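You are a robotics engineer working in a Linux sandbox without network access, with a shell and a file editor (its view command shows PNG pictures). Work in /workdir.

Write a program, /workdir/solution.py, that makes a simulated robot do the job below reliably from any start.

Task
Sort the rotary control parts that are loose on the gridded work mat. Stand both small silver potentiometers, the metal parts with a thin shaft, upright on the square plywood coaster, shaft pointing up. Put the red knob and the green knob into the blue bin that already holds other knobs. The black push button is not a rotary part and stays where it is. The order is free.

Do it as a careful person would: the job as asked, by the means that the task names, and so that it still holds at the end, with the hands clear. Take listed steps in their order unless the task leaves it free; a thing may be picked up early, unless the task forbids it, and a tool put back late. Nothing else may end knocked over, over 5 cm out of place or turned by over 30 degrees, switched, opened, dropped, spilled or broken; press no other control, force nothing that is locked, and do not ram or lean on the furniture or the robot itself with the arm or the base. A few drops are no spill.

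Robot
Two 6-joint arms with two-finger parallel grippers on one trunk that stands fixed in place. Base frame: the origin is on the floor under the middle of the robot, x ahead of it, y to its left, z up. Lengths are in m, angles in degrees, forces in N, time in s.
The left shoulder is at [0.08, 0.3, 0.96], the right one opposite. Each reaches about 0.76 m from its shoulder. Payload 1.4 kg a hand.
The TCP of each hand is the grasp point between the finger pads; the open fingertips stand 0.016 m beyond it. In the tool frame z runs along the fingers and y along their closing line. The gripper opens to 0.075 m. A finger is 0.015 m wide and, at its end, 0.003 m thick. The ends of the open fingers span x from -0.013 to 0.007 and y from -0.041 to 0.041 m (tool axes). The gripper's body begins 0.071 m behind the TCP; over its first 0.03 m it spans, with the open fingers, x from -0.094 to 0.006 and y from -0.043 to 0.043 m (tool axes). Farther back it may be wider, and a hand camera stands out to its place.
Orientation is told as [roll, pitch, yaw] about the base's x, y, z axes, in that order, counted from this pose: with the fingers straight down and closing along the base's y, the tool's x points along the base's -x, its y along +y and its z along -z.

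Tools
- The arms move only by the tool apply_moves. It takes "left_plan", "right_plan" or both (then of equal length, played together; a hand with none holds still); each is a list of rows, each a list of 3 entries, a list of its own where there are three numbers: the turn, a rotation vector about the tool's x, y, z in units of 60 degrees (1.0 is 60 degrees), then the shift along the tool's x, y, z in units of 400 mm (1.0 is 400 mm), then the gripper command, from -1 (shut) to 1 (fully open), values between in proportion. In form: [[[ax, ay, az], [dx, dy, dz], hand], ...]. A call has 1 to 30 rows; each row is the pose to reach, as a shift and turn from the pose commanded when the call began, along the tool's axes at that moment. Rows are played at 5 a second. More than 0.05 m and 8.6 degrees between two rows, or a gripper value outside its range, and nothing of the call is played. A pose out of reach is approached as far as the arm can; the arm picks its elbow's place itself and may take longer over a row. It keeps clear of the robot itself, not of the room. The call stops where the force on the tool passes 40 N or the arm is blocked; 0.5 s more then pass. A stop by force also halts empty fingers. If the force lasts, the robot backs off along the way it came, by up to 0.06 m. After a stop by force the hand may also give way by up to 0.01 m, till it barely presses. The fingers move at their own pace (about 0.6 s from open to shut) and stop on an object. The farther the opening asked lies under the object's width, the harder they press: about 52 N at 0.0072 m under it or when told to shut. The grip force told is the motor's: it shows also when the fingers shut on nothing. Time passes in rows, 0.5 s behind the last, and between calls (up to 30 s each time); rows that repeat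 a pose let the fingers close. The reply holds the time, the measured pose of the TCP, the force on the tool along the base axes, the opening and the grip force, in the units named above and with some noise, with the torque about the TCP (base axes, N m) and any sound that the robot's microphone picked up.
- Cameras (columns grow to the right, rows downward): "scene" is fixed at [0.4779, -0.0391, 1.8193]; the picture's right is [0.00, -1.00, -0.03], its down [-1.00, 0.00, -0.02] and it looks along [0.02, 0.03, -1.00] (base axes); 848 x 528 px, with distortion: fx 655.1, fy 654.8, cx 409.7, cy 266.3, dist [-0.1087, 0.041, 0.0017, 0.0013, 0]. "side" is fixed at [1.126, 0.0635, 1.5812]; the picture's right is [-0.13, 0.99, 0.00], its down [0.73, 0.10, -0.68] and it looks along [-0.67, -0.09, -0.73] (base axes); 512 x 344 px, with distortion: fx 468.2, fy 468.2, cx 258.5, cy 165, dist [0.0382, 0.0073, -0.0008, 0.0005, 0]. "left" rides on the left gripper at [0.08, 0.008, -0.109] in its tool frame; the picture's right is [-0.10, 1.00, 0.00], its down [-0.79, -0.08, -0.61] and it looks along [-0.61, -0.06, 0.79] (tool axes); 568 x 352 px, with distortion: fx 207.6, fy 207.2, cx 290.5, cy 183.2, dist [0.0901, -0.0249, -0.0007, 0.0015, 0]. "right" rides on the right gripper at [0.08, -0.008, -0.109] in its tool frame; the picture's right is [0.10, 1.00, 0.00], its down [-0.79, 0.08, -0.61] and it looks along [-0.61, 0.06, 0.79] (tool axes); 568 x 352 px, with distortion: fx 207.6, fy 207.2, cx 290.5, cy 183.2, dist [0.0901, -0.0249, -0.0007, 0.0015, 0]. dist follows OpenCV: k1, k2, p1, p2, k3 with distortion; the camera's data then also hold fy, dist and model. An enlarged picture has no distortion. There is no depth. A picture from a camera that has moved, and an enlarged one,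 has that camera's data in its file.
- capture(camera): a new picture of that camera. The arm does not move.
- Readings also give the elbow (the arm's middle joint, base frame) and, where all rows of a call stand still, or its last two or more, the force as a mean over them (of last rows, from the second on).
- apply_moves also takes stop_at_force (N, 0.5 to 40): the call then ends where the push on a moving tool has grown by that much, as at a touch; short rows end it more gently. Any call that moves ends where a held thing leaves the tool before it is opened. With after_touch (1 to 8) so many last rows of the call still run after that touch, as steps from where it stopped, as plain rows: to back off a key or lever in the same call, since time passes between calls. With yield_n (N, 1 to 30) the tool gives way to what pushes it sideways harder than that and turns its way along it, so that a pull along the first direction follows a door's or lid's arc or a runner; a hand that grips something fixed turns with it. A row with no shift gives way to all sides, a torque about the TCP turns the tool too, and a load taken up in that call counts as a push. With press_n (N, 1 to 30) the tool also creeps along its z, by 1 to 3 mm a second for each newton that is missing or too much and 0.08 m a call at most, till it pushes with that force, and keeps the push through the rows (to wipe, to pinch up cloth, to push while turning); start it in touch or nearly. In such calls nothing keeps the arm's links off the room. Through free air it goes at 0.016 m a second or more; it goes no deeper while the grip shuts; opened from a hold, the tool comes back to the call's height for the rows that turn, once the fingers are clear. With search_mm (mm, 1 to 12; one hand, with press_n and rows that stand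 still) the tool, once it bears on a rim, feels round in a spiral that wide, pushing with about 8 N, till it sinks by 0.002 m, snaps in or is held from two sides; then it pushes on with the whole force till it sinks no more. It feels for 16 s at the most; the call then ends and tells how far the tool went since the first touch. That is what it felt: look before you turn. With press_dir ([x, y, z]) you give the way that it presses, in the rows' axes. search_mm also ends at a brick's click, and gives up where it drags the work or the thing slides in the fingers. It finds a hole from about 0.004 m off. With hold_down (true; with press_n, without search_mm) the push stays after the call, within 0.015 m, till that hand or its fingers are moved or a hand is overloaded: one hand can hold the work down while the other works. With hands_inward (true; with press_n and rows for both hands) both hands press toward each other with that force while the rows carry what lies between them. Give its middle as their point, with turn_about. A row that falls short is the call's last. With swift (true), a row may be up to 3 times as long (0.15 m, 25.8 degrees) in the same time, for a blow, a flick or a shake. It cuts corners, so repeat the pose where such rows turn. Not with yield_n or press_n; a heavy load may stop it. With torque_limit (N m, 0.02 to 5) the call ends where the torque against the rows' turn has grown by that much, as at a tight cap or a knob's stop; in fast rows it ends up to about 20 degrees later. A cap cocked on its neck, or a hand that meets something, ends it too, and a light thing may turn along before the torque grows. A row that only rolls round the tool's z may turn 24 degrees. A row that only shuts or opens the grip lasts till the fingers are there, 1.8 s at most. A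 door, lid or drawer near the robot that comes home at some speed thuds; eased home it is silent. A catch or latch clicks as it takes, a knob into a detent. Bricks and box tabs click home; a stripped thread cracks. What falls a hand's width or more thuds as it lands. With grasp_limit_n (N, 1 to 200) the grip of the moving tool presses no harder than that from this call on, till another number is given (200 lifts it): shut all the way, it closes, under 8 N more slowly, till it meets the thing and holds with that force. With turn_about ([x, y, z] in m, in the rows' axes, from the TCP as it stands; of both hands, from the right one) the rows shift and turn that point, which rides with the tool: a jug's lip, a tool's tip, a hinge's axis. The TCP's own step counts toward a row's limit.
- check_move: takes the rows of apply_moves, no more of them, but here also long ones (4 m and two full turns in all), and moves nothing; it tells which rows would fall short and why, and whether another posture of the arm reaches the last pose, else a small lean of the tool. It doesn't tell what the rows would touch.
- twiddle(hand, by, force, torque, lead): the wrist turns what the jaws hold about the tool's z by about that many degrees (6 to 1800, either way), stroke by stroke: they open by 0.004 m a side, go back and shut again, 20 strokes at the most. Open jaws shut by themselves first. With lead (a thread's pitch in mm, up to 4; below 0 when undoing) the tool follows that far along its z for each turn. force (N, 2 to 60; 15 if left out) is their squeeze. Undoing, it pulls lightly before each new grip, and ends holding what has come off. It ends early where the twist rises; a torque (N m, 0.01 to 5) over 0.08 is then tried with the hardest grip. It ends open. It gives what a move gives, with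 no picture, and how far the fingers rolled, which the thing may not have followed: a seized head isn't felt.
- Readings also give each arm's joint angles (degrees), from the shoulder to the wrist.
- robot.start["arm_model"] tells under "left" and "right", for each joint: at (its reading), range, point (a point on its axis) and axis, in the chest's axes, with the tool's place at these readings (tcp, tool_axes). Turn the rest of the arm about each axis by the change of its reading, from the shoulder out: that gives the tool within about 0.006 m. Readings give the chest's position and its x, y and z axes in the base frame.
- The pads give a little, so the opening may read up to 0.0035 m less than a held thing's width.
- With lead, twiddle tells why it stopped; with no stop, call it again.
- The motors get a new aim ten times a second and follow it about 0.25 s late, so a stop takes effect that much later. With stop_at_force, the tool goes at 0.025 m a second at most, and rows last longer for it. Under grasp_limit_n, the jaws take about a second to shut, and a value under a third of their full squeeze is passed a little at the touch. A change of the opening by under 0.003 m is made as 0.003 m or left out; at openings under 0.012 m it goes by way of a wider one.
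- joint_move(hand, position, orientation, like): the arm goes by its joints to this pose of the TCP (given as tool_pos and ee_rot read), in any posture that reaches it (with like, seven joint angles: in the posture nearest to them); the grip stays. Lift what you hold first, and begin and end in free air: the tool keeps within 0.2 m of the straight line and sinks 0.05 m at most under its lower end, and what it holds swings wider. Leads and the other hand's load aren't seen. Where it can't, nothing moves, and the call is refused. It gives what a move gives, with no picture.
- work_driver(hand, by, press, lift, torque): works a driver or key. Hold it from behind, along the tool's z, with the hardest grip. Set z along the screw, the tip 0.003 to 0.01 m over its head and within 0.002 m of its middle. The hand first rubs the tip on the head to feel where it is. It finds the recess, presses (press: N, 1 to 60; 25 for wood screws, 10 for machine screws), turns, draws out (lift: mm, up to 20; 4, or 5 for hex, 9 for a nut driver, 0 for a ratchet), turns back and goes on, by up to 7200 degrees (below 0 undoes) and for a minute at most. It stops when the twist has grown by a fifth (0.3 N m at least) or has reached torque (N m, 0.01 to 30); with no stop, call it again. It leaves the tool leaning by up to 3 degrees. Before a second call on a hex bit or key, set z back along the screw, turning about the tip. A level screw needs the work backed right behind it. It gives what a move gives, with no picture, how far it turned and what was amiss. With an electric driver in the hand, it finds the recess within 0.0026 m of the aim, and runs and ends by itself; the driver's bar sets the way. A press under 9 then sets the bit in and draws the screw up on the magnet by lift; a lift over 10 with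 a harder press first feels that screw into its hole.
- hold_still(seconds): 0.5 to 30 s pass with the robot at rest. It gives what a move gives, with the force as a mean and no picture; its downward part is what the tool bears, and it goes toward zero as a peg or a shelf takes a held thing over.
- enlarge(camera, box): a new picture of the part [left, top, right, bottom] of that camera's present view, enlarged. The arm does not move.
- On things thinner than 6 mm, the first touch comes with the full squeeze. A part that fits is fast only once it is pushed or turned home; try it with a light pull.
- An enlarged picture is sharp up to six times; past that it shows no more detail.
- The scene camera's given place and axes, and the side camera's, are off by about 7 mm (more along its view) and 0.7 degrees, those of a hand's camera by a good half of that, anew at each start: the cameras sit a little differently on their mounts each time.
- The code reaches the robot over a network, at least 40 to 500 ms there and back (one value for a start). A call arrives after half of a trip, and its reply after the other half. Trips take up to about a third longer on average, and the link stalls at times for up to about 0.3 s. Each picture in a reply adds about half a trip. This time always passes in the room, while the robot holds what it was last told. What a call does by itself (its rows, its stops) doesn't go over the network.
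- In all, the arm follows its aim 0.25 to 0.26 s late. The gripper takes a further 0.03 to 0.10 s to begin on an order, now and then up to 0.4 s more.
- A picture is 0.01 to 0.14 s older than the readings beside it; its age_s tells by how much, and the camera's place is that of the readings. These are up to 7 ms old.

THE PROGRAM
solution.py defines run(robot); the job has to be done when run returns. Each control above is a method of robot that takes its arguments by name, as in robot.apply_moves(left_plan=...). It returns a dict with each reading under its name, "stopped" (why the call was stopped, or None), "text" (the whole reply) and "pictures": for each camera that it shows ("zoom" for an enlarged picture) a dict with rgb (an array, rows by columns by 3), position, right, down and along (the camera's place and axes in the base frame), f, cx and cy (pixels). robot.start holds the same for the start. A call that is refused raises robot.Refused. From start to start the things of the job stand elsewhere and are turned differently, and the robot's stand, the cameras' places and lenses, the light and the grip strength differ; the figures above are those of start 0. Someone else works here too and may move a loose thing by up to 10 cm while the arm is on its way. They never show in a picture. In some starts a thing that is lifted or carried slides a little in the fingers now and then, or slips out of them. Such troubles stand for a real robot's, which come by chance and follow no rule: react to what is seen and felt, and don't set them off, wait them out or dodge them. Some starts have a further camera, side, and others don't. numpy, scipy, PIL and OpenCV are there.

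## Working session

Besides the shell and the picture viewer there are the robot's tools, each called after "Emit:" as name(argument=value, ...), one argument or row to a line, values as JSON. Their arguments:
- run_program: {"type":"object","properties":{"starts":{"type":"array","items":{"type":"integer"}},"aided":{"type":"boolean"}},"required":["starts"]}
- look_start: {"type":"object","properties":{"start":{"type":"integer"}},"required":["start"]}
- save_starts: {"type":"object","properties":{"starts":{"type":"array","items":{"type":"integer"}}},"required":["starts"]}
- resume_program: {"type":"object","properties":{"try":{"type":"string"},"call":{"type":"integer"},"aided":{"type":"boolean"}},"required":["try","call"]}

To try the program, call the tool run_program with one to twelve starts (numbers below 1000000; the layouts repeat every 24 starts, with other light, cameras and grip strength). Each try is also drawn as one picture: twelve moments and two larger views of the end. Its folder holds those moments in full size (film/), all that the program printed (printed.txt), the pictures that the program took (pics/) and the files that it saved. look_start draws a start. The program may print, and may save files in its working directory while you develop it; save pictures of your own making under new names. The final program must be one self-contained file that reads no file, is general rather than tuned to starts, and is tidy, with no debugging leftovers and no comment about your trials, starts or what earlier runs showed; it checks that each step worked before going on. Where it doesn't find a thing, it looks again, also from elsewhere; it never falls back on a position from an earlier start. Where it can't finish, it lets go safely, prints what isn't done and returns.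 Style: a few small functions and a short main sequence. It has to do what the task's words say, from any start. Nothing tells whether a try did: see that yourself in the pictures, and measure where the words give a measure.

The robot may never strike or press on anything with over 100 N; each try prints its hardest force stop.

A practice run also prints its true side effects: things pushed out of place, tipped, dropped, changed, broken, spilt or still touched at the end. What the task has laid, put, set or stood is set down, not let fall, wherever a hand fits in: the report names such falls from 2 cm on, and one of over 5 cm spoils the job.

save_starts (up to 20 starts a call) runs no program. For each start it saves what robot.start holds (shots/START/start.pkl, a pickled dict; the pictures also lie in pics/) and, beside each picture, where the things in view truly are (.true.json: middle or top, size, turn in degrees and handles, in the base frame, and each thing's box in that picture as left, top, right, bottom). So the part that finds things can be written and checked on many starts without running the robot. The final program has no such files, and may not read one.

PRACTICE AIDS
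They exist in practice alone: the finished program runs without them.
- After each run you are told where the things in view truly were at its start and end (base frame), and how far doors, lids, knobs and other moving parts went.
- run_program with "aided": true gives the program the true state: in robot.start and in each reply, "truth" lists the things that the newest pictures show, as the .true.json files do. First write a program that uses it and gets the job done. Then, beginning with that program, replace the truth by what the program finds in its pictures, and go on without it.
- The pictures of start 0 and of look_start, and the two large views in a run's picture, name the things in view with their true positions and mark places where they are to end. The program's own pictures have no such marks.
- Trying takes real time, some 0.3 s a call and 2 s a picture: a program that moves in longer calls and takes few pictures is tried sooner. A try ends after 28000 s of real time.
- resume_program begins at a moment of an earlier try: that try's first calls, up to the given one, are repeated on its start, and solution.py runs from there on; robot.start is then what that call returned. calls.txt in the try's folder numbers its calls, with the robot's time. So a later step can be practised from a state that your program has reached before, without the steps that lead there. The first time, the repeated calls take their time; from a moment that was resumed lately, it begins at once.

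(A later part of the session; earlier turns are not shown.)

```bash
cd /workdir; mkdir -p viz; cat > mont.py <<'E'
import pickle, cv2, numpy as np, sys
for g in range(2):
    ims=[]
    for i in range(g*12,g*12+12):
        s=pickle.load(open(f'shots/{i}/start.pkl','rb'))
        im=s['pictures']['scene']['rgb'][:,:,::-1].copy()
        im=cv2.resize(im,None,fx=0.7,fy=0.7,interpolation=cv2.INTER_AREA)
        cv2.putText(im,str(i),(5,25),0,0.9,(0,0,255),2)
        ims.append(im)
    cv2.imwrite(f'viz/m{g}.png',np.vstack([np.hstack(ims[r*3:r*3+3]) for r in range(4)]))
for i in range(40):
    s=pickle.load(open(f'shots/{i}/start.pkl','rb'))
    p=s['pictures']['scene']
    print(i,list(s['pictures']),p['rgb'].shape,p['position'],p['along'],p['f'],s['left_tool_pos'],s['right_tool_pos'],s['chest position'], s['pictures']['left']['f'],s['pictures']['left']['rgb'].shape)
E
python3 mont.py
```

```text
0 ['scene', 'right', 'left', 'side'] (528, 848, 3) [ 0.4779 -0.0391  1.8193] [ 0.0243  0.0261 -0.9994] 655.1 [0.3973, 0.3027, 0.885] [0.3975, -0.301, 0.8843] [0.0001, 0.0, 0.9599] 207.6 (352, 568, 3)
1 ['scene', 'right', 'left', 'side'] (528, 848, 3) [0.2813 0.0112 1.7633] [ 0.289  -0.0093 -0.9573] 641.2 [0.3935, 0.2996, 0.8882] [0.3978, -0.3005, 0.8856] [-0.0, 0.0, 0.96] 207.6 (352, 568, 3)
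2 ['scene', 'right', 'left', 'side'] (528, 848, 3) [ 0.5639 -0.1046  1.7694] [-0.0158  0.2091 -0.9778] 655.1 [0.3973, 0.3006, 0.8865] [0.3986, -0.3004, 0.8857] [0.0, 0.0, 0.96] 207.6 (352, 568, 3)
3 ['scene', 'right', 'left', 'side'] (528, 848, 3) [0.4695 0.1979 1.8136] [ 0.0146 -0.2684 -0.9632] 655.1 [0.398, 0.3029, 0.8851] [0.3943, -0.2991, 0.8844] [0.0, -0.0001, 0.96] 207.6 (352, 568, 3)
4 ['scene', 'right', 'left', 'side'] (528, 848, 3) [0.266  0.1002 1.7398] [ 0.2995 -0.1153 -0.9471] 655.1 [0.3967, 0.3006, 0.885] [0.3971, -0.3006, 0.8844] [-0.0, -0.0002, 0.9601] 207.6 (352, 568, 3)
5 ['scene', 'right', 'left', 'side'] (528, 848, 3) [0.8345 0.0353 1.8871] [-0.3013  0.1161 -0.9464] 611.1 [0.2487, 0.6009, 0.883] [0.397, -0.3002, 0.8857] [-0.0001, 0.0, 0.96] 207.6 (352, 568, 3)
6 ['scene', 'right', 'left', 'side'] (528, 848, 3) [ 0.3671 -0.2705  1.7287] [ 0.1567  0.4395 -0.8845] 572.2 [0.3987, 0.303, 0.8866] [0.3993, -0.3012, 0.8848] [-0.0001, -0.0001, 0.96] 207.6 (352, 568, 3)
7 ['scene', 'right', 'left', 'side'] (528, 848, 3) [0.2422 0.1403 1.7084] [ 0.2993 -0.1202 -0.9466] 624.6 [0.3979, 0.2991, 0.8854] [0.3985, -0.2975, 0.8844] [-0.0001, -0.0001, 0.9599] 207.6 (352, 568, 3)
8 ['scene', 'right', 'left', 'side'] (528, 848, 3) [ 0.4217 -0.1734  1.8075] [ 0.1765  0.19   -0.9658] 552.9 [0.3943, 0.3, 0.8913] [0.3955, -0.3004, 0.8844] [0.0001, 0.0, 0.9598] 207.6 (352, 568, 3)
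9 ['scene', 'right', 'left', 'side'] (528, 848, 3) [ 0.6601 -0.2025  1.7905] [-0.1378  0.3713 -0.9182] 586.2 [0.3976, 0.2981, 0.8856] [0.398, -0.2988, 0.8845] [-0.0002, 0.0001, 0.9599] 207.6 (352, 568, 3)
10 ['scene', 'right', 'left', 'side'] (528, 848, 3) [ 0.7011 -0.1306  1.7883] [-0.1816  0.2477 -0.9517] 527.1 [0.3981, 0.2975, 0.8854] [0.3969, -0.3008, 0.8843] [0.0, 0.0001, 0.96] 207.6 (352, 568, 3)
11 ['scene', 'right', 'left', 'side'] (528, 848, 3) [ 0.5622 -0.1992  1.8063] [-0.0455  0.1523 -0.9873] 521.2 [0.3981, 0.3009, 0.8857] [0.3977, -0.3009, 0.8846] [-0.0, -0.0001, 0.9601] 207.6 (352, 568, 3)
12 ['scene', 'right', 'left', 'side'] (528, 848, 3) [0.4369 0.1425 1.7783] [ 0.1319 -0.1743 -0.9758] 579.2 [0.3981, 0.2992, 0.8846] [0.3943, -0.3029, 0.8843] [0.0, 0.0003, 0.9601] 207.6 (352, 568, 3)
13 ['scene', 'right', 'left', 'side'] (528, 848, 3) [ 0.499  -0.1721  1.7805] [ 0.0391  0.224  -0.9738] 655.1 [0.3975, 0.3029, 0.8851] [0.3978, -0.2991, 0.8843] [-0.0002, -0.0002, 0.96] 207.6 (352, 568, 3)
14 ['scene', 'right', 'left', 'side'] (528, 848, 3) [ 0.6112 -0.0741  1.8457] [-0.0642 -0.0044 -0.9979] 651.3 [0.3968, 0.3027, 0.8848] [0.3971, -0.3025, 0.884] [0.0002, -0.0001, 0.9601] 207.6 (352, 568, 3)
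15 ['scene', 'right', 'left', 'side'] (528, 848, 3) [ 0.7182 -0.0815  1.7725] [-0.1783  0.1482 -0.9728] 561.1 [0.396, 0.3009, 0.8858] [0.3945, -0.2999, 0.8847] [0.0, 0.0, 0.9601] 207.6 (352, 568, 3)
16 ['scene', 'right', 'left', 'side'] (528, 848, 3) [0.3122 0.169  1.7349] [ 0.1897 -0.1959 -0.9621] 561.1 [0.4006, 0.2998, 0.895] [0.398, -0.3033, 0.8847] [0.0001, 0.0, 0.9598] 207.6 (352, 568, 3)
17 ['scene', 'right', 'left', 'side'] (528, 848, 3) [ 0.7325 -0.1251  1.7735] [-0.1761  0.1494 -0.973 ] 511.5 [0.3943, 0.3011, 0.8877] [0.3978, -0.2996, 0.8844] [0.0, -0.0, 0.96] 207.6 (352, 568, 3)
18 ['scene', 'right', 'left', 'side'] (528, 848, 3) [0.4173 0.0483 1.8204] [ 0.094  -0.0277 -0.9952] 575.2 [0.3977, 0.2999, 0.8848] [0.394, -0.301, 0.884] [-0.0, -0.0, 0.96] 207.6 (352, 568, 3)
19 ['scene', 'right', 'left', 'side'] (528, 848, 3) [0.6188 0.0978 1.8292] [-0.1182  0.0808 -0.9897] 523.5 [0.3985, 0.3029, 0.8864] [0.3973, -0.3005, 0.8857] [-0.0001, 0.0001, 0.9601] 207.6 (352, 568, 3)
20 ['scene', 'right', 'left', 'side'] (528, 848, 3) [0.4844 0.1941 1.8299] [ 0.0447 -0.3    -0.9529] 587.5 [0.3968, 0.3028, 0.8845] [0.3971, -0.2998, 0.8842] [0.0001, -0.0002, 0.96] 207.6 (352, 568, 3)
21 ['scene', 'right', 'left', 'side'] (528, 848, 3) [0.523  0.1843 1.7757] [ 0.0209 -0.1427 -0.9895] 552.8 [0.396, 0.2972, 0.8859] [0.3977, -0.3025, 0.8843] [-0.0, -0.0001, 0.9599] 207.6 (352, 568, 3)
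22 ['scene', 'right', 'left', 'side'] (528, 848, 3) [ 0.2484 -0.1069  1.7097] [ 0.3471  0.1901 -0.9184] 520.3 [0.3978, 0.2997, 0.8852] [0.3969, -0.3011, 0.8845] [0.0, -0.0001, 0.96] 207.6 (352, 568, 3)
23 ['scene', 'right', 'left', 'side'] (528, 848, 3) [0.4228 0.1647 1.7833] [ 0.1197 -0.2359 -0.9644] 498.8 [0.3973, 0.301, 0.8854] [0.3966, -0.3027, 0.8847] [0.0, 0.0, 0.9601] 207.6 (352, 568, 3)
24 ['scene', 'right', 'left', 'side'] (528, 848, 3) [0.4769 0.3088 1.763 ] [ 0.0097 -0.3693 -0.9292] 506.9 [0.3971, 0.3018, 0.8849] [0.3977, -0.3002, 0.8845] [0.0, -0.0001, 0.96] 207.6 (352, 568, 3)
25 ['scene', 'right', 'left', 'side'] (528, 848, 3) [0.4367 0.0357 1.7975] [ 0.0807  0.0361 -0.9961] 495.8 [0.3937, 0.2992, 0.8892] [0.3976, -0.2978, 0.8845] [-0.0, 0.0001, 0.9601] 207.6 (352, 568, 3)
26 ['scene', 'right', 'left', 'side'] (528, 848, 3) [0.5985 0.0792 1.7714] [-0.0714  0.     -0.9974] 550.3 [0.397, 0.2992, 0.8858] [0.3983, -0.2999, 0.8848] [0.0001, -0.0, 0.96] 207.6 (352, 568, 3)
27 ['scene', 'right', 'left', 'side'] (528, 848, 3) [ 0.5229 -0.0877  1.8319] [-0.0268  0.0406 -0.9988] 529.6 [0.3981, 0.3012, 0.8844] [0.394, -0.3028, 0.8843] [0.0001, -0.0001, 0.96] 207.6 (352, 568, 3)
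28 ['scene', 'right', 'left', 'side'] (528, 848, 3) [ 0.6704 -0.193   1.7533] [-0.1696  0.1952 -0.966 ] 517.6 [0.3965, 0.2994, 0.8852] [0.3973, -0.301, 0.885] [0.0001, 0.0001, 0.9599] 207.6 (352, 568, 3)
29 ['scene', 'right', 'left', 'side'] (528, 848, 3) [0.5792 0.3444 1.9235] [-0.087  -0.2378 -0.9674] 595.8 [0.2491, 0.6007, 0.882] [0.3965, -0.2986, 0.8846] [-0.0, 0.0001, 0.9601] 207.6 (352, 568, 3)
30 ['scene', 'right', 'left', 'side'] (528, 848, 3) [ 0.4088 -0.0547  1.7849] [ 0.0941  0.1603 -0.9826] 511.7 [0.3982, 0.3, 0.8859] [0.3993, -0.2977, 0.8848] [-0.0001, -0.0002, 0.96] 207.6 (352, 568, 3)
31 ['scene', 'right', 'left', 'side'] (528, 848, 3) [ 0.5365 -0.1377  1.7632] [-0.033   0.1988 -0.9795] 655.1 [0.3982, 0.3, 0.8855] [0.3987, -0.2977, 0.8841] [-0.0001, 0.0001, 0.9601] 207.6 (352, 568, 3)
32 ['scene', 'right', 'left', 'side'] (528, 848, 3) [0.3983 0.2165 1.7932] [ 0.1751 -0.274  -0.9457] 655.1 [0.3934, 0.2975, 0.8911] [0.3939, -0.2991, 0.8846] [0.0001, -0.0001, 0.9601] 207.6 (352, 568, 3)
33 ['scene', 'right', 'left', 'side'] (528, 848, 3) [0.9015 0.127  1.7766] [-0.3531 -0.0083 -0.9355] 644.5 [0.3974, 0.3005, 0.885] [0.3978, -0.303, 0.8845] [0.0, 0.0, 0.9601] 207.6 (352, 568, 3)
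34 ['scene', 'right', 'left', 'side'] (528, 848, 3) [0.8358 0.1051 1.7697] [-0.325   0.0385 -0.9449] 602.6 [0.3979, 0.2998, 0.8848] [0.3969, -0.3029, 0.8842] [0.0, -0.0, 0.9599] 207.6 (352, 568, 3)
35 ['scene', 'right', 'left', 'side'] (528, 848, 3) [0.2862 0.0892 1.7772] [ 0.2009 -0.1924 -0.9605] 527.7 [0.3984, 0.3007, 0.8858] [0.3979, -0.2998, 0.8846] [0.0001, 0.0001, 0.9599] 207.6 (352, 568, 3)
36 ['scene', 'right', 'left', 'side'] (528, 848, 3) [ 0.6277 -0.0122  1.7934] [-0.0822  0.022  -0.9964] 622.8 [0.398, 0.2993, 0.8847] [0.3945, -0.303, 0.8845] [-0.0001, 0.0, 0.9601] 207.6 (352, 568, 3)
37 ['scene', 'right', 'left', 'side'] (528, 848, 3) [ 0.7681 -0.0142  1.7674] [-0.2968 -0.0382 -0.9542] 608.4 [0.3978, 0.3031, 0.8857] [0.3976, -0.3028, 0.8846] [-0.0001, 0.0001, 0.96] 207.6 (352, 568, 3)
38 ['scene', 'right', 'left', 'side'] (528, 848, 3) [ 0.3278 -0.0648  1.807 ] [ 0.2638  0.0417 -0.9637] 655.1 [0.3968, 0.3016, 0.8848] [0.3973, -0.3, 0.8842] [-0.0001, 0.0, 0.96] 207.6 (352, 568, 3)
39 ['scene', 'right', 'left', 'side'] (528, 848, 3) [0.6185 0.1175 1.7932] [-0.1672 -0.0242 -0.9856] 603.7 [0.3966, 0.2975, 0.8861] [0.3945, -0.3006, 0.8852] [0.0, -0.0, 0.9601] 207.6 (352, 568, 3)
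```

View /workdir/viz/m0.png

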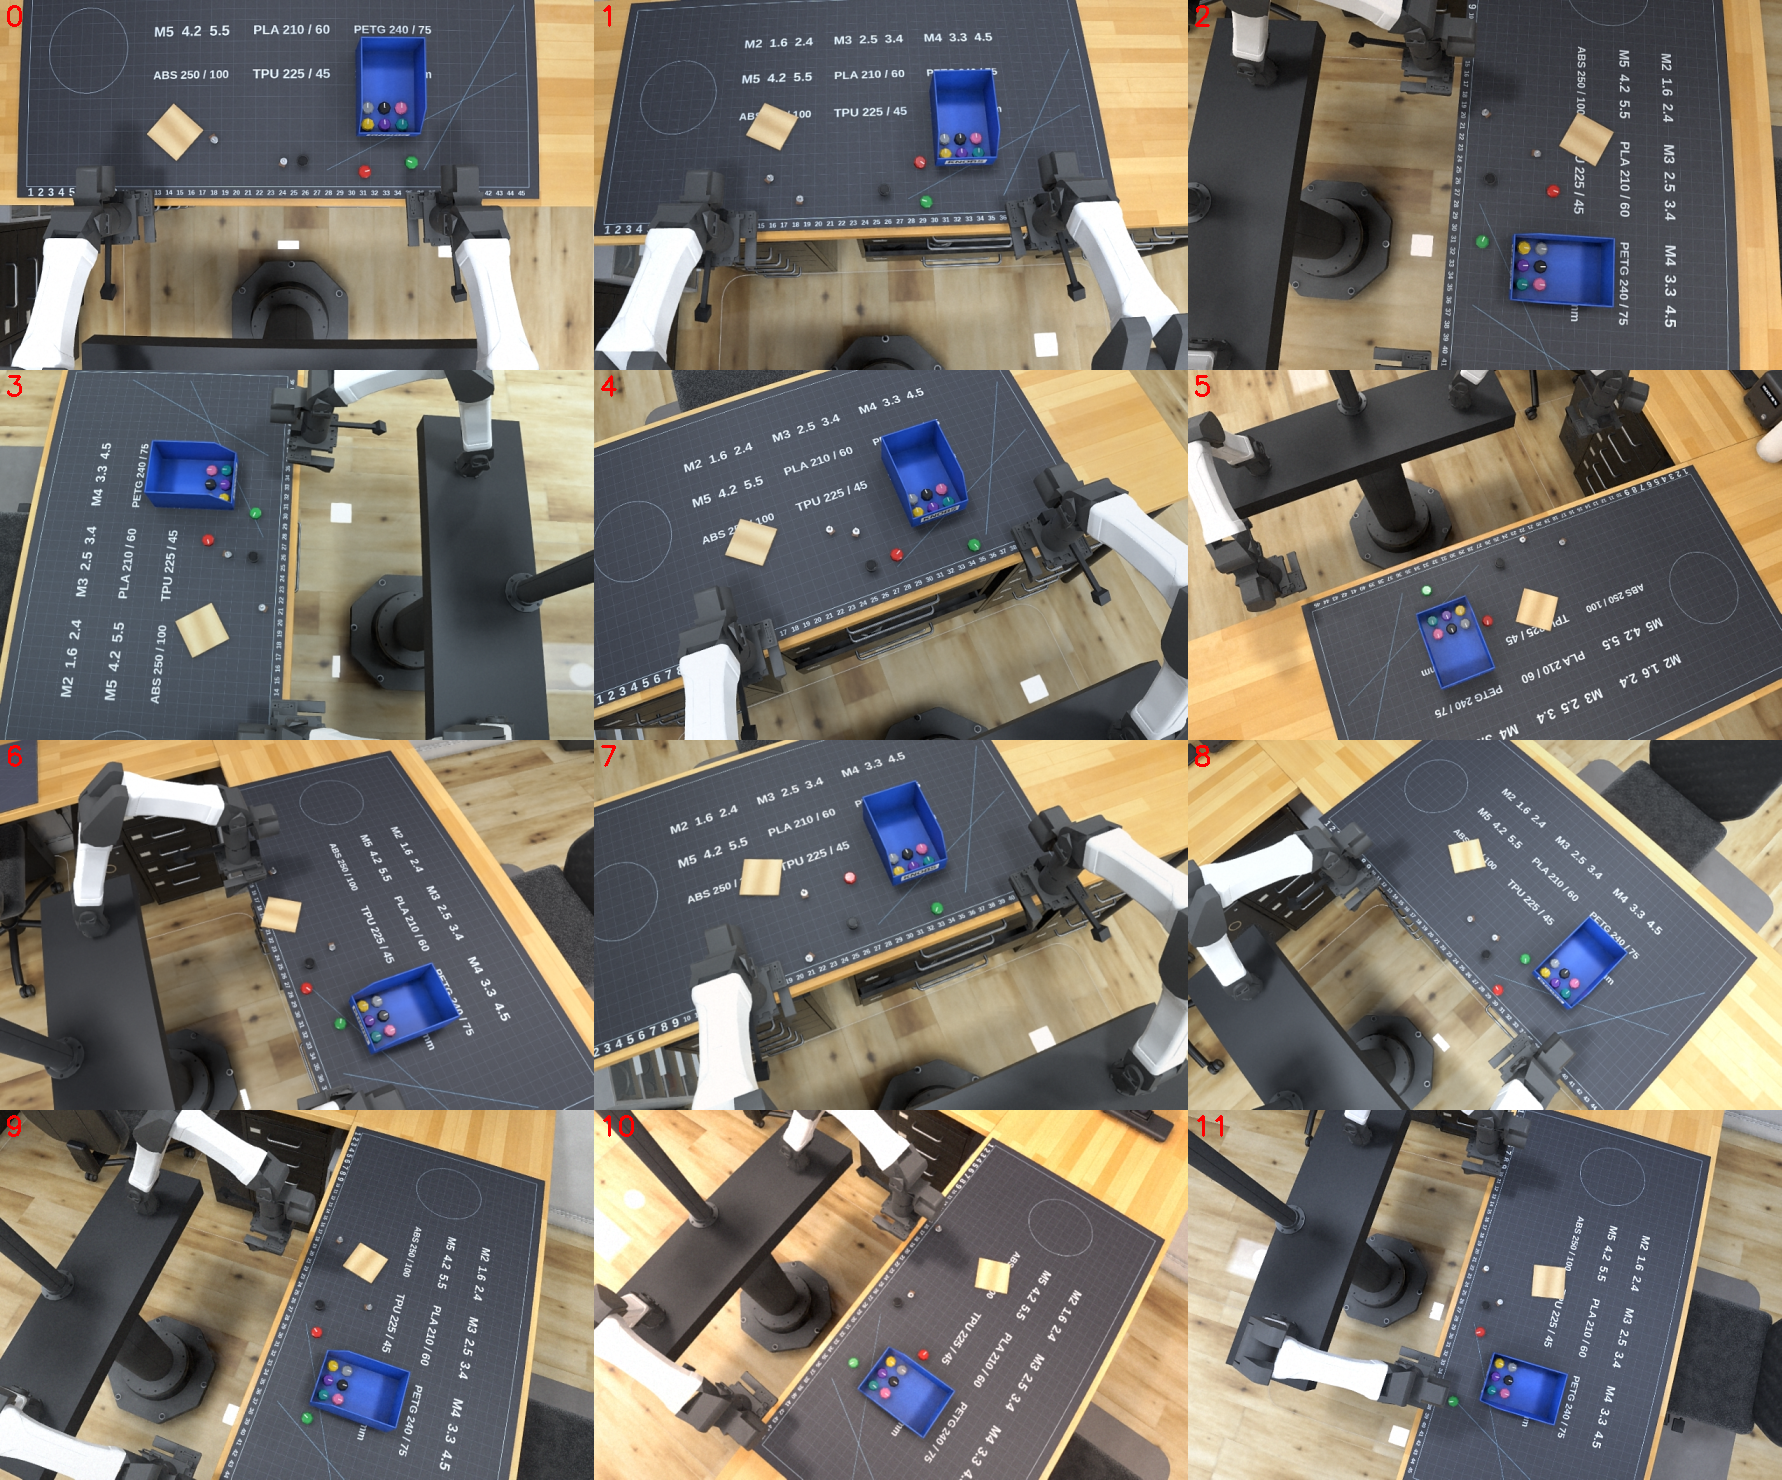

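View /workdir/viz/m1.png

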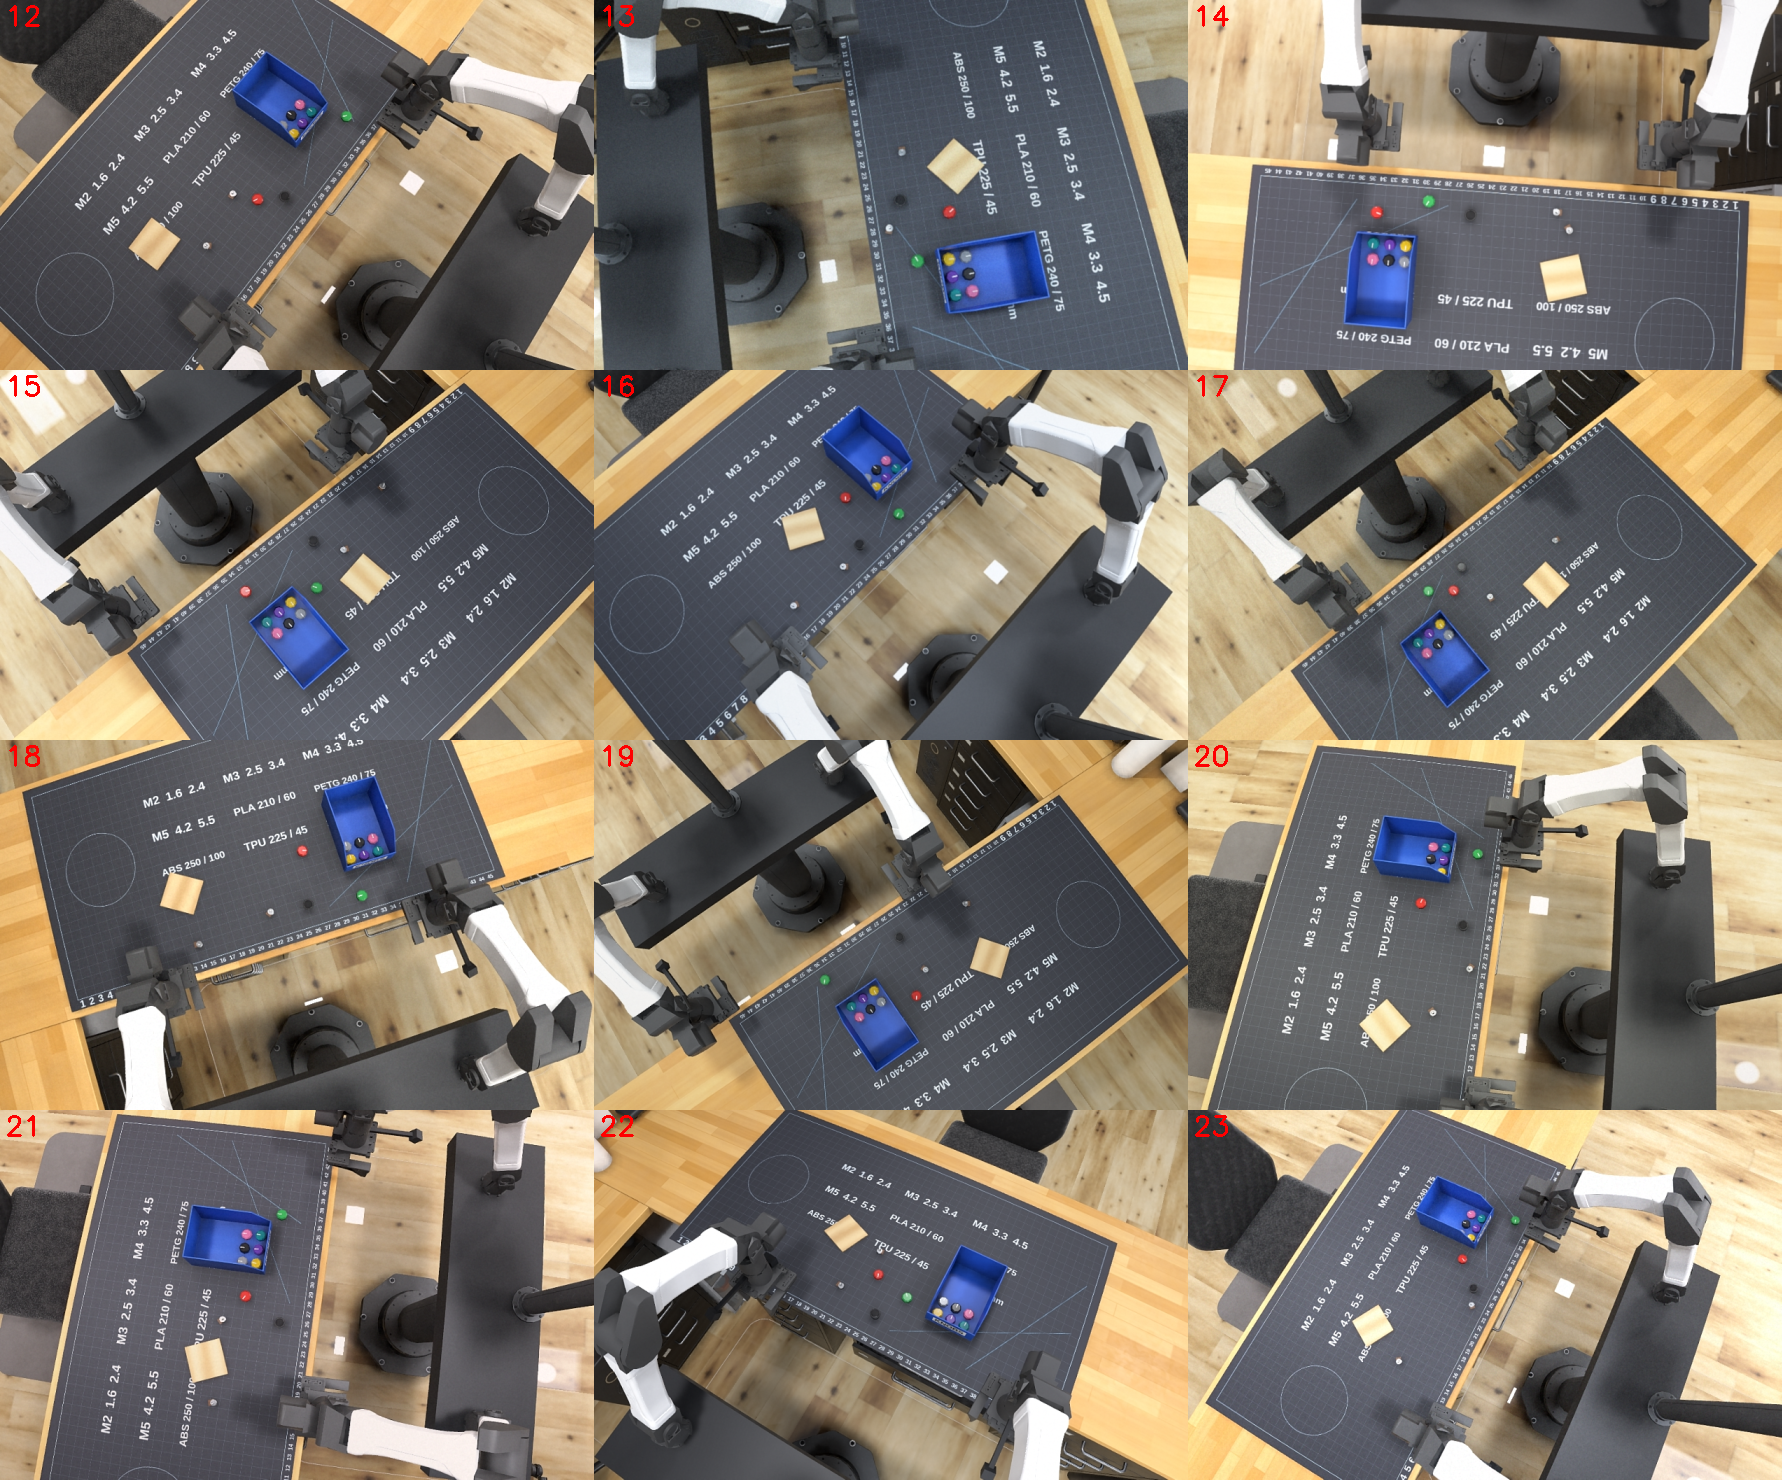

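```bash
cd /workdir; cat > reach.py <<'E'
import numpy as np, json
L=np.hypot(.1186,.2359)+np.hypot(.2422,.0704)
print(L)
for th in range(0,75,5):
    t=np.radians(th)
    dx=-0.0435*np.cos(t)+0.2404*np.sin(t); dz=-0.2404*np.cos(t)-0.0435*np.sin(t)
    z4=0.83-0.96-dz
    print(th, round(0.02+np.sqrt(L*L-z4*z4)+dx,3),'cam dz',round(-0.08*np.sin(t)+0.109*np.cos(t),3),'cam dx',round(-0.08*np.cos(t)-0.109*np.sin(t),3))
for i in range(24):
    t=json.load(open(f'shots/{i}/pics/000_scene.true.json'))
    o=[]
    for th in t['things']:
        if 'centre' in th and 'size' in th and th['name']!='gridded work mat' and th['name']!='arcade button':
            if th['name']=='molded knob' and th['foot_top_z'][0]>0.8145: continue
            c=th['centre']
            o.append(f"{th['name'][:3]} {np.hypot(c[0]-.06,c[1]-.3):.2f}/{np.hypot(c[0]-.06,c[1]+.3):.2f}")
    print(i,' | '.join(o))
E
python3 reach.py
cat > solution.py <<'E'
import numpy as np, cv2
def run(robot):
    s=robot.start
    for cam in ('scene','side'):
        pass
    def z(cam,box,name):
        r=robot.enlarge(camera=cam,box=box)
        p=r['pictures']['zoom']
        print(name,{k:(v.shape if k=='rgb' else v) for k,v in p.items()}, list(r['pictures']), r['t'] if 't' in r else None)
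        cv2.imwrite(name+'.png',p['rgb'][:,:,::-1])
    z('scene',[380,205,460,255],'a')
    z('side',[225,195,285,235],'b')
    z('side',[50,185,210,335],'c')
    z('side',[40,0,220,160],'d')
    z('scene',[60,220,260,440],'e')
    z('right',[430,240,520,296],'f')
    print(robot.capture(camera='left')['text'])
    print([m for m in dir(robot) if not m.startswith('_')])
E
```

```text
0.516259653548068
0 0.481 cam dz 0.109 cam dx -0.08
5 0.501 cam dz 0.102 cam dx -0.089
10 0.522 cam dz 0.093 cam dx -0.098
15 0.544 cam dz 0.085 cam dx -0.105
20 0.566 cam dz 0.075 cam dx -0.112
25 0.587 cam dz 0.065 cam dx -0.119
30 0.609 cam dz 0.054 cam dx -0.124
35 0.63 cam dz 0.043 cam dx -0.128
40 0.651 cam dz 0.032 cam dx -0.131
45 0.671 cam dz 0.021 cam dx -0.134
50 0.689 cam dz 0.009 cam dx -0.135
55 0.706 cam dz -0.003 cam dx -0.135
60 0.722 cam dz -0.015 cam dx -0.134
65 0.736 cam dz -0.026 cam dx -0.133
70 0.747 cam dz -0.038 cam dx -0.13
0 pot 0.58/0.58 | ply 0.56/0.78 | pot 0.56/0.71 | mol 0.76/0.49 | mol 0.67/0.49 | bin 0.83/0.65
1 pot 0.50/0.68 | ply 0.66/0.86 | pot 0.54/0.76 | mol 0.61/0.51 | mol 0.68/0.60 | bin 0.81/0.65
2 pot 0.63/0.77 | ply 0.73/0.88 | pot 0.50/0.74 | mol 0.61/0.58 | mol 0.69/0.76 | bin 0.77/0.70
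3 pot 0.66/0.60 | ply 0.63/0.72 | pot 0.53/0.59 | mol 0.68/0.51 | mol 0.72/0.64 | bin 0.84/0.65
4 pot 0.65/0.67 | ply 0.65/0.84 | pot 0.65/0.71 | mol 0.68/0.47 | mol 0.61/0.56 | bin 0.79/0.66
5 pot 0.46/0.76 | ply 0.64/0.86 | pot 0.51/0.86 | mol 0.57/0.59 | mol 0.64/0.76
6 pot 0.59/0.66 | ply 0.46/0.68 | pot 0.48/0.80 | mol 0.64/0.53 | mol 0.54/0.54 | bin 0.76/0.65
7 pot 0.47/0.67 | ply 0.68/0.86 | pot 0.62/0.75 | mol 0.62/0.50 | mol 0.65/0.69 | bin 0.76/0.67
8 pot 0.60/0.65 | ply 0.67/0.83 | pot 0.65/0.62 | mol 0.72/0.60 | mol 0.64/0.49 | bin 0.84/0.66
9 pot 0.67/0.85 | ply 0.63/0.91 | pot 0.55/0.88 | mol 0.72/0.64 | mol 0.59/0.70
10 pot 0.53/0.69 | ply 0.67/0.93 | pot 0.47/0.82 | mol 0.62/0.55 | mol 0.68/0.72 | bin 0.74/0.69
11 pot 0.64/0.59 | ply 0.69/0.73 | pot 0.54/0.57 | mol 0.81/0.49 | mol 0.67/0.52 | bin 0.85/0.65
12 pot 0.58/0.76 | ply 0.67/0.88 | pot 0.64/0.70 | mol 0.75/0.50 | mol 0.60/0.64 | bin 0.81/0.66
13 pot 0.59/0.53 | ply 0.68/0.73 | pot 0.56/0.67 | mol 0.68/0.55 | mol 0.70/0.66 | bin 0.81/0.67
14 pot 0.59/0.71 | ply 0.69/0.80 | pot 0.56/0.66 | mol 0.71/0.53 | mol 0.82/0.55 | bin 0.90/0.70
15 pot 0.57/0.74 | ply 0.66/0.80 | pot 0.50/0.83 | mol 0.63/0.69 | mol 0.61/0.53 | bin 0.73/0.69
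16 pot 0.53/0.60 | ply 0.66/0.72 | pot 0.50/0.71 | mol 0.64/0.50 | mol 0.70/0.65 | bin 0.80/0.65
17 pot 0.68/0.67 | ply 0.70/0.80 | pot 0.61/0.80 | mol 0.65/0.52 | mol 0.65/0.57 | bin 0.82/0.65
18 pot 0.57/0.61 | ply 0.62/0.82 | pot 0.49/0.72 | mol 0.69/0.49 | mol 0.74/0.67 | bin 0.84/0.65
19 pot 0.62/0.79 | ply 0.69/0.95 | pot 0.53/0.87 | mol 0.59/0.54 | mol 0.67/0.78 | bin 0.71/0.72
20 pot 0.55/0.55 | ply 0.66/0.80 | pot 0.56/0.68 | mol 0.79/0.49 | mol 0.76/0.63 | bin 0.87/0.65
21 pot 0.66/0.77 | ply 0.66/0.85 | pot 0.63/0.90 | mol 0.70/0.55 | mol 0.63/0.70 | bin 0.74/0.69
22 pot 0.66/0.77 | ply 0.65/0.85 | pot 0.52/0.69 | mol 0.63/0.63 | mol 0.61/0.70 | bin 0.76/0.64
23 pot 0.58/0.55 | ply 0.72/0.84 | pot 0.59/0.77 | mol 0.79/0.48 | mol 0.72/0.59 | bin 0.85/0.65
```

Emit:
run_program(
  starts=[0],
)

```text
start 0: the program ran to its end; ended at 2 s after 7 calls; force stops 0; side effects: none; picture: runs/003_start0/film.png
truly, at the start (base frame, m): potentiometer middle [0.555, 0.0, 0.824], turned -115.0 degrees; plywood coaster middle [0.62, 0.239, 0.815], turned -132.0 degrees; potentiometer middle [0.602, 0.151, 0.824], turned 122.0 degrees; molded knob middle [0.553, -0.275, 0.819], turned -22.0 degrees; bin for knobs top [0.705, -0.221, 0.816], turned -90.0 degrees; molded knob middle [0.533, -0.174, 0.819], turned -163.0 degrees; molded knob middle [0.634, -0.255, 0.822], turned -94.0 degrees; molded knob middle [0.634, -0.217, 0.822], turned -87.0 degrees; molded knob middle [0.634, -0.18, 0.822], turned -94.0 degrees; molded knob middle [0.67, -0.253, 0.822], turned -91.0 degrees; molded knob middle [0.67, -0.217, 0.822], turned -88.0 degrees; molded knob middle [0.67, -0.18, 0.822], turned -90.0 degrees; arcade button middle [0.555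, -0.041, 0.823], turned -90.0 degrees; bin for knobs middle [0.705, -0.221, 0.858], turned -90.0 degrees; middle cabinet first drawer middle [0.697, 0.4, 0.595], slid to 0.0 (shut 0.0, open 0.383)
truly, at the end (base frame, m): potentiometer middle [0.555, 0.0, 0.824], turned -115.0 degrees; plywood coaster middle [0.62, 0.239, 0.815], turned -132.0 degrees; potentiometer middle [0.602, 0.151, 0.824], turned 122.0 degrees; molded knob middle [0.553, -0.275, 0.819], turned -22.0 degrees; bin for knobs top [0.705, -0.221, 0.816], turned -90.0 degrees; molded knob middle [0.533, -0.174, 0.819], turned -163.0 degrees; molded knob middle [0.634, -0.255, 0.822], turned -94.0 degrees; molded knob middle [0.634, -0.217, 0.822], turned -87.0 degrees; molded knob middle [0.634, -0.18, 0.822], turned -94.0 degrees; molded knob middle [0.67, -0.253, 0.822], turned -91.0 degrees; molded knob middle [0.67, -0.217, 0.822], turned -88.0 degrees; molded knob middle [0.67, -0.18, 0.822], turned -90.0 degrees; arcade button middle [0.555, -0.041, 0.823], turned -90.0 degrees; bin for knobs middle [0.705, -0.221, 0.858], turned -90.0 degrees; middle cabinet first drawer middle [0.697, 0.4, 0.595], slid to 0.0 (shut 0.0, open 0.383)
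truly, parts that move: middle cabinet first drawer slides from 0 (shut) to 383 (open) mm: 0 at the start, 0 to 0 on the way, 0 at the end
a {'position': array([ 0.4779, -0.0391,  1.8193]), 'right': array([ 0.    , -0.9997, -0.0262]), 'down': array([-9.997e-01,  6.000e-04, -2.430e-02]), 'along': array([ 0.0243,  0.0261, -0.9994]), 'f': 6883.1, 'cx': 315.3, 'cy': 645.9, 'age_s': 0.126, 'rgb': (527, 848, 3)} ['zoom'] None
b {'position': array([1.126 , 0.0635, 1.5812]), 'right': array([-0.1299,  0.9915,  0.    ]), 'down': array([ 0.7269,  0.0952, -0.6801]), 'along': array([-0.6744, -0.0883, -0.7331]), 'f': 3993.4, 'cx': 285.7, 'cy': -253.6, 'age_s': 0.074, 'rgb': (346, 512, 3)} ['zoom'] None
c {'position': array([1.126 , 0.0635, 1.5812]), 'right': array([-0.1299,  0.9915,  0.    ]), 'down': array([ 0.7269,  0.0952, -0.6801]), 'along': array([-0.6744, -0.0883, -0.7331]), 'f': 1083.6, 'cx': 551.3, 'cy': -46.2, 'age_s': 0.068, 'rgb': (346, 512, 3)} ['zoom'] None
d {'position': array([1.126 , 0.0635, 1.5812]), 'right': array([-0.1299,  0.9915,  0.    ]), 'down': array([ 0.7269,  0.0952, -0.6801]), 'along': array([-0.6744, -0.0883, -0.7331]), 'f': 1016.6, 'cx': 532.9, 'cy': 356.2, 'age_s': 0.089, 'rgb': (346, 512, 3)} ['zoom'] None
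e {'position': array([ 0.4779, -0.0391,  1.8193]), 'right': array([ 0.    , -0.9997, -0.0262]), 'down': array([-9.997e-01,  6.000e-04, -2.430e-02]), 'along': array([ 0.0243,  0.0261, -0.9994]), 'f': 1513.1, 'cx': 1017.4, 'cy': 111.2, 'age_s': 0.075, 'rgb': (527, 848, 3)} ['zoom'] None
f {'position': array([ 0.3174, -0.309 ,  0.9942]), 'right': array([-0.0973,  0.9952,  0.0031]), 'down': array([0.786 , 0.075 , 0.6137]), 'along': array([ 0.6106,  0.0621, -0.7895]), 'f': 1338.9, 'cx': -832.4, 'cy': -343.5, 'age_s': 0.025, 'rgb': (351, 568, 3)} ['zoom'] None
taken
['Refused', 'start']
```

```bash
cd /workdir; ls runs/003_start0 runs/003_start0/*/; cat runs/003_start0/calls.txt; cd runs/003_start0; python3 -c "
import cv2,numpy as np,glob
fs=[glob.glob('**/'+n+'.png',recursive=True)[0] for n in 'abcdef']
ims=[cv2.resize(cv2.imread(f),(768,500),interpolation=cv2.INTER_CUBIC) for f in fs]
cv2.imwrite('/workdir/viz/z.png',np.vstack([np.hstack(ims[i*2:i*2+2]) for i in range(3)]))
"
```

```text
runs/003_start0:
a.png
b.png
c.png
calls.txt
d.png
e.png
f.png
film
film.png
pics
printed.txt
solution.py

runs/003_start0/film/:
00_0s.png
01_0s.png
02_0s.png
03_0s.png
04_0s.png
05_0s.png
06_2s.png
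07_2s.png
08_2s.png
09_2s.png
10_2s.png
11_2s.png

runs/003_start0/pics/:
000_left.json
000_left.png
000_right.json
000_right.png
000_scene.json
000_scene.png
000_side.json
000_side.png
001_zoom.json
001_zoom.png
002_zoom.json
002_zoom.png
003_zoom.json
003_zoom.png
004_zoom.json
004_zoom.png
005_zoom.json
005_zoom.png
006_zoom.json
006_zoom.png
007_left.json
007_left.png
1 0.1 s enlarge
2 0.4 s enlarge
3 0.7 s enlarge
4 0.9 s enlarge
5 1.1 s enlarge
6 1.4 s enlarge
7 1.6 s capture
```

View /workdir/viz/z.png

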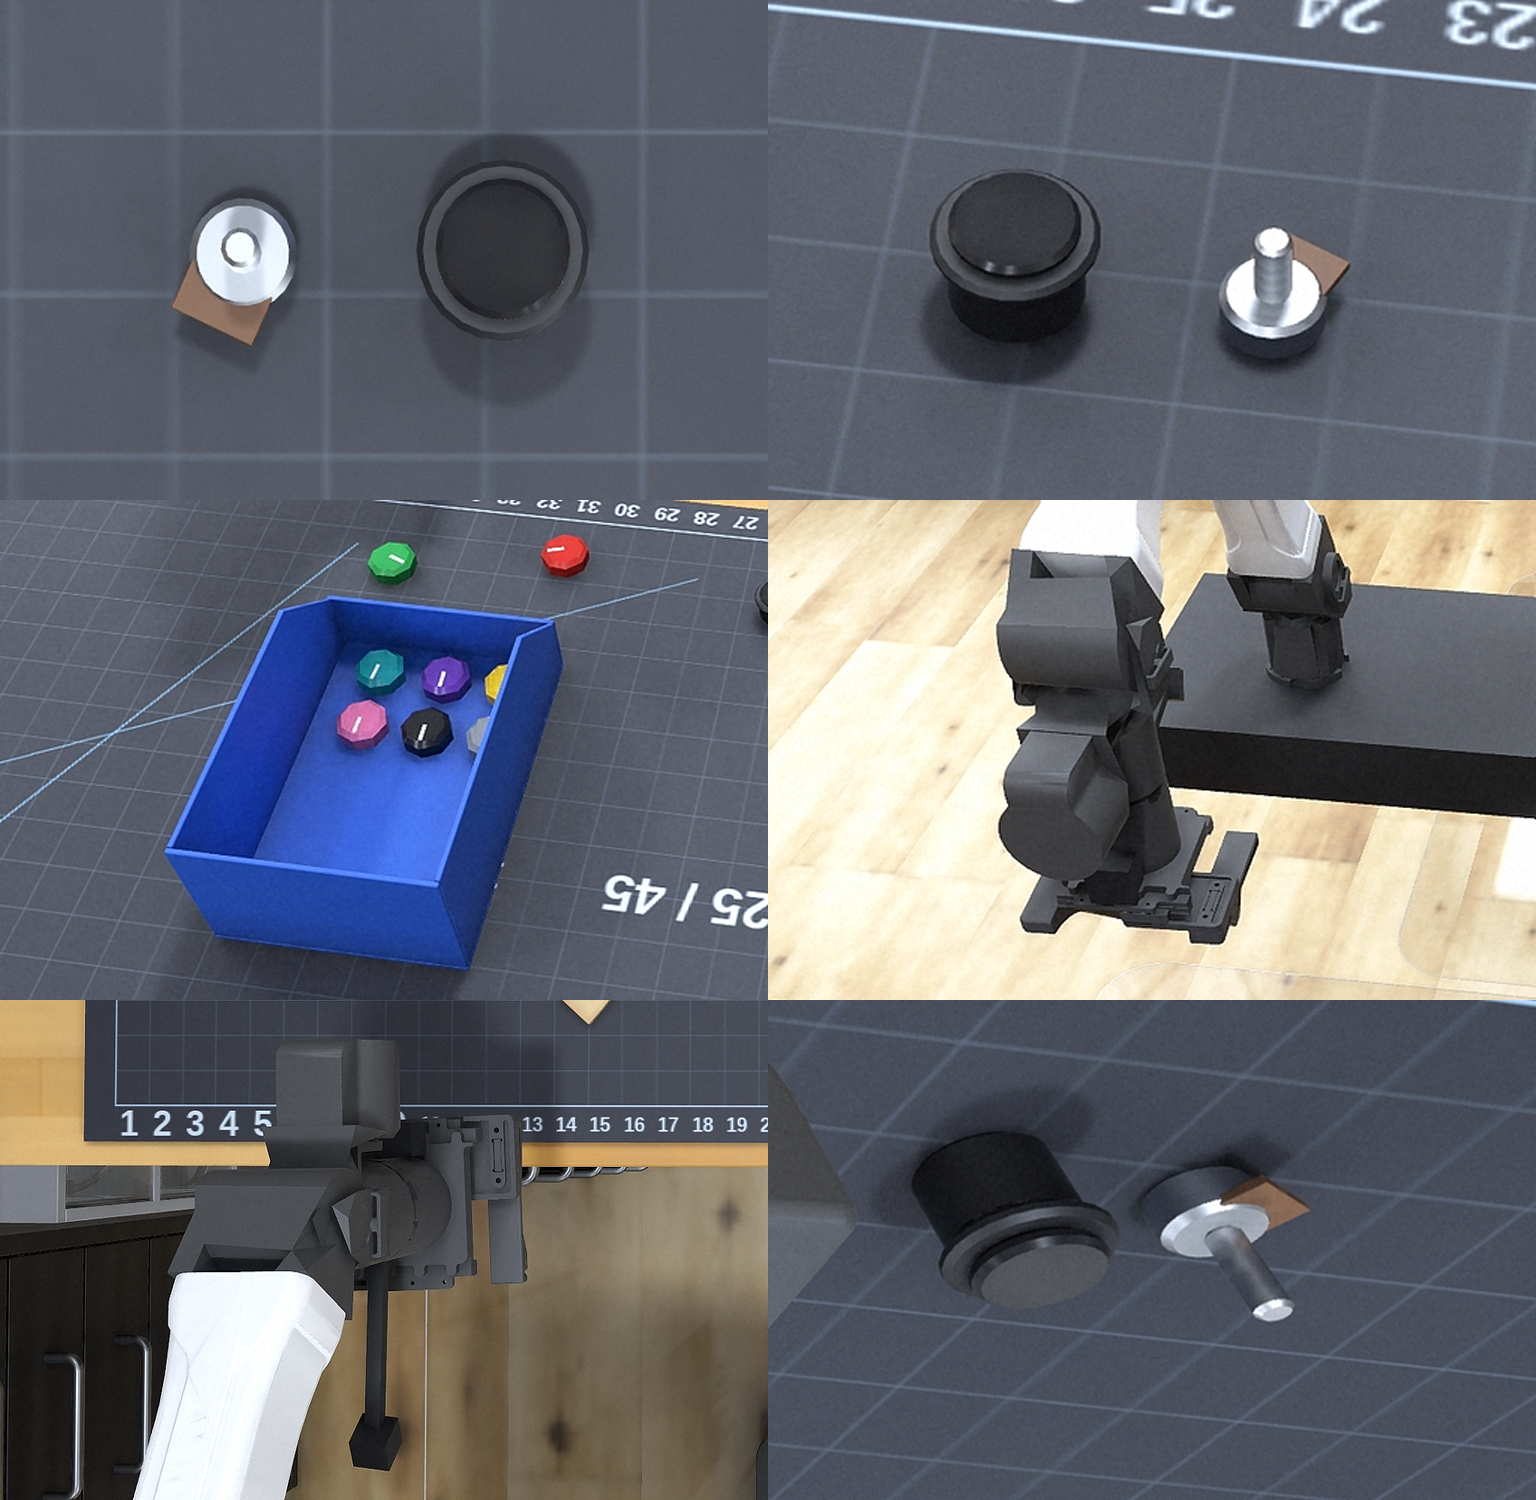

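```bash
cd /workdir; cat > base.py <<'E'
import numpy as np, cv2, pickle
from scipy.spatial.transform import Rotation as Rot
DOWN=np.diag([-1.,1,-1])
def rpy2R(r): return Rot.from_euler('xyz',r,degrees=True).as_matrix()@DOWN
def R2rpy(R): return Rot.from_matrix(R@DOWN).as_euler('xyz',degrees=True)
def att(yaw,tilt,roll=0): return rpy2R([0,-tilt,yaw])@Rot.from_euler('z',roll,degrees=True).as_matrix()
class Arm:
    def __init__(s,robot,h):
        s.robot=robot;s.h=h;s.r=robot.start;s.p,s.R=s.read();s.g=1.0
    def read(s): return np.array(s.r[s.h+'_tool_pos']),rpy2R(s.r[s.h+'_ee_rot'])
    def jm(s,p,R):
        s.r=s.robot.joint_move(hand=s.h,position=list(map(float,p)),orientation=list(map(float,R2rpy(R))));s.p=np.array(p,float);s.R=R;return s.r
    def go(s,p=None,R=None,g=None,step=0.03,hold=1,**k):
        p=s.p if p is None else np.array(p,float);R=s.R if R is None else R
        if g is not None:s.g=g
        rv=Rot.from_matrix(s.R.T@R).as_rotvec(degrees=True);d=s.R.T@(p-s.p)
        n=int(max(1,np.ceil(np.linalg.norm(d)/step),np.ceil(np.linalg.norm(rv)/7)))
        rows=[[list(map(float,rv/60*min(i,n)/n)),list(map(float,d/.4*min(i,n)/n)),s.g] for i in range(1,n+1+hold)]
        s.r=s.robot.apply_moves(**{s.h+'_plan':rows},**k);s.p=p;s.R=R;return s.r
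    def show(s,tag=''):
        p,R=s.read();r=s.r;h=s.h
        print(tag,'t',r['t'],'cmd',s.p.round(4),'err mm',((p-s.p)*1e3).round(1),'rot',Rot.from_matrix(R@s.R.T).as_rotvec(degrees=True).round(1),'F',r[h+'_contact_force'],'w',r[h+'_gripper_width'],'q',r[h+'_joint angles'],r['stopped'] or '')
def proj(c,P):
    q=(np.atleast_2d(P)-c['position'])@np.array([c['right'],c['down'],c['along']]).T
    x=q[:,:2]/q[:,2:]
    if 'dist' in c:
        k1,k2,p1,p2,k3=c['dist'];r2=(x**2).sum(1,keepdims=True);X,Y=x[:,:1],x[:,1:]
        x=x*(1+k1*r2+k2*r2**2+k3*r2**3)+np.hstack([2*p1*X*Y+p2*(r2+2*X*X),p1*(r2+2*Y*Y)+2*p2*X*Y])
    return x*[c['f'],c.get('fy',c['f'])]+[c['cx'],c['cy']]
E
cat base.py > solution.py; cat >> solution.py <<'E'
def run(robot):
    a=Arm(robot,'left');sc=robot.start['pictures']['scene'];log=[]
    def shot(name):
        p,R=a.read();c=proj(sc,p+R@[0,0,-0.1])[0]
        z=robot.enlarge(camera='scene',box=[int(c[0]-200),int(c[1]-125),int(c[0]+200),int(c[1]+125)])['pictures']['zoom']
        log.append((name,p,R,z,a.r[a.h+'_gripper_width']))
    r=a.go([0.4,0.3,1.0]);a.show();print(r['text']);print(list(r['pictures']))
    for yaw,tilt,roll in((-75,88,0),(-75,88,90),(-75,88,-90)):
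        a.jm([0.36,-0.11,1.15],att(yaw,tilt,roll));a.show()
        for g in (1,-0.2):
            a.go(g=g,hold=3);shot(f'{roll}_{g}')
    a.go(g=-1,hold=4)
    log.append(('own',*a.read(),robot.enlarge(camera='left',box=[170,120,410,270])['pictures']['zoom'],0))
    pickle.dump(log,open('log.pkl','wb'))
E
```

```text
(no output)
```

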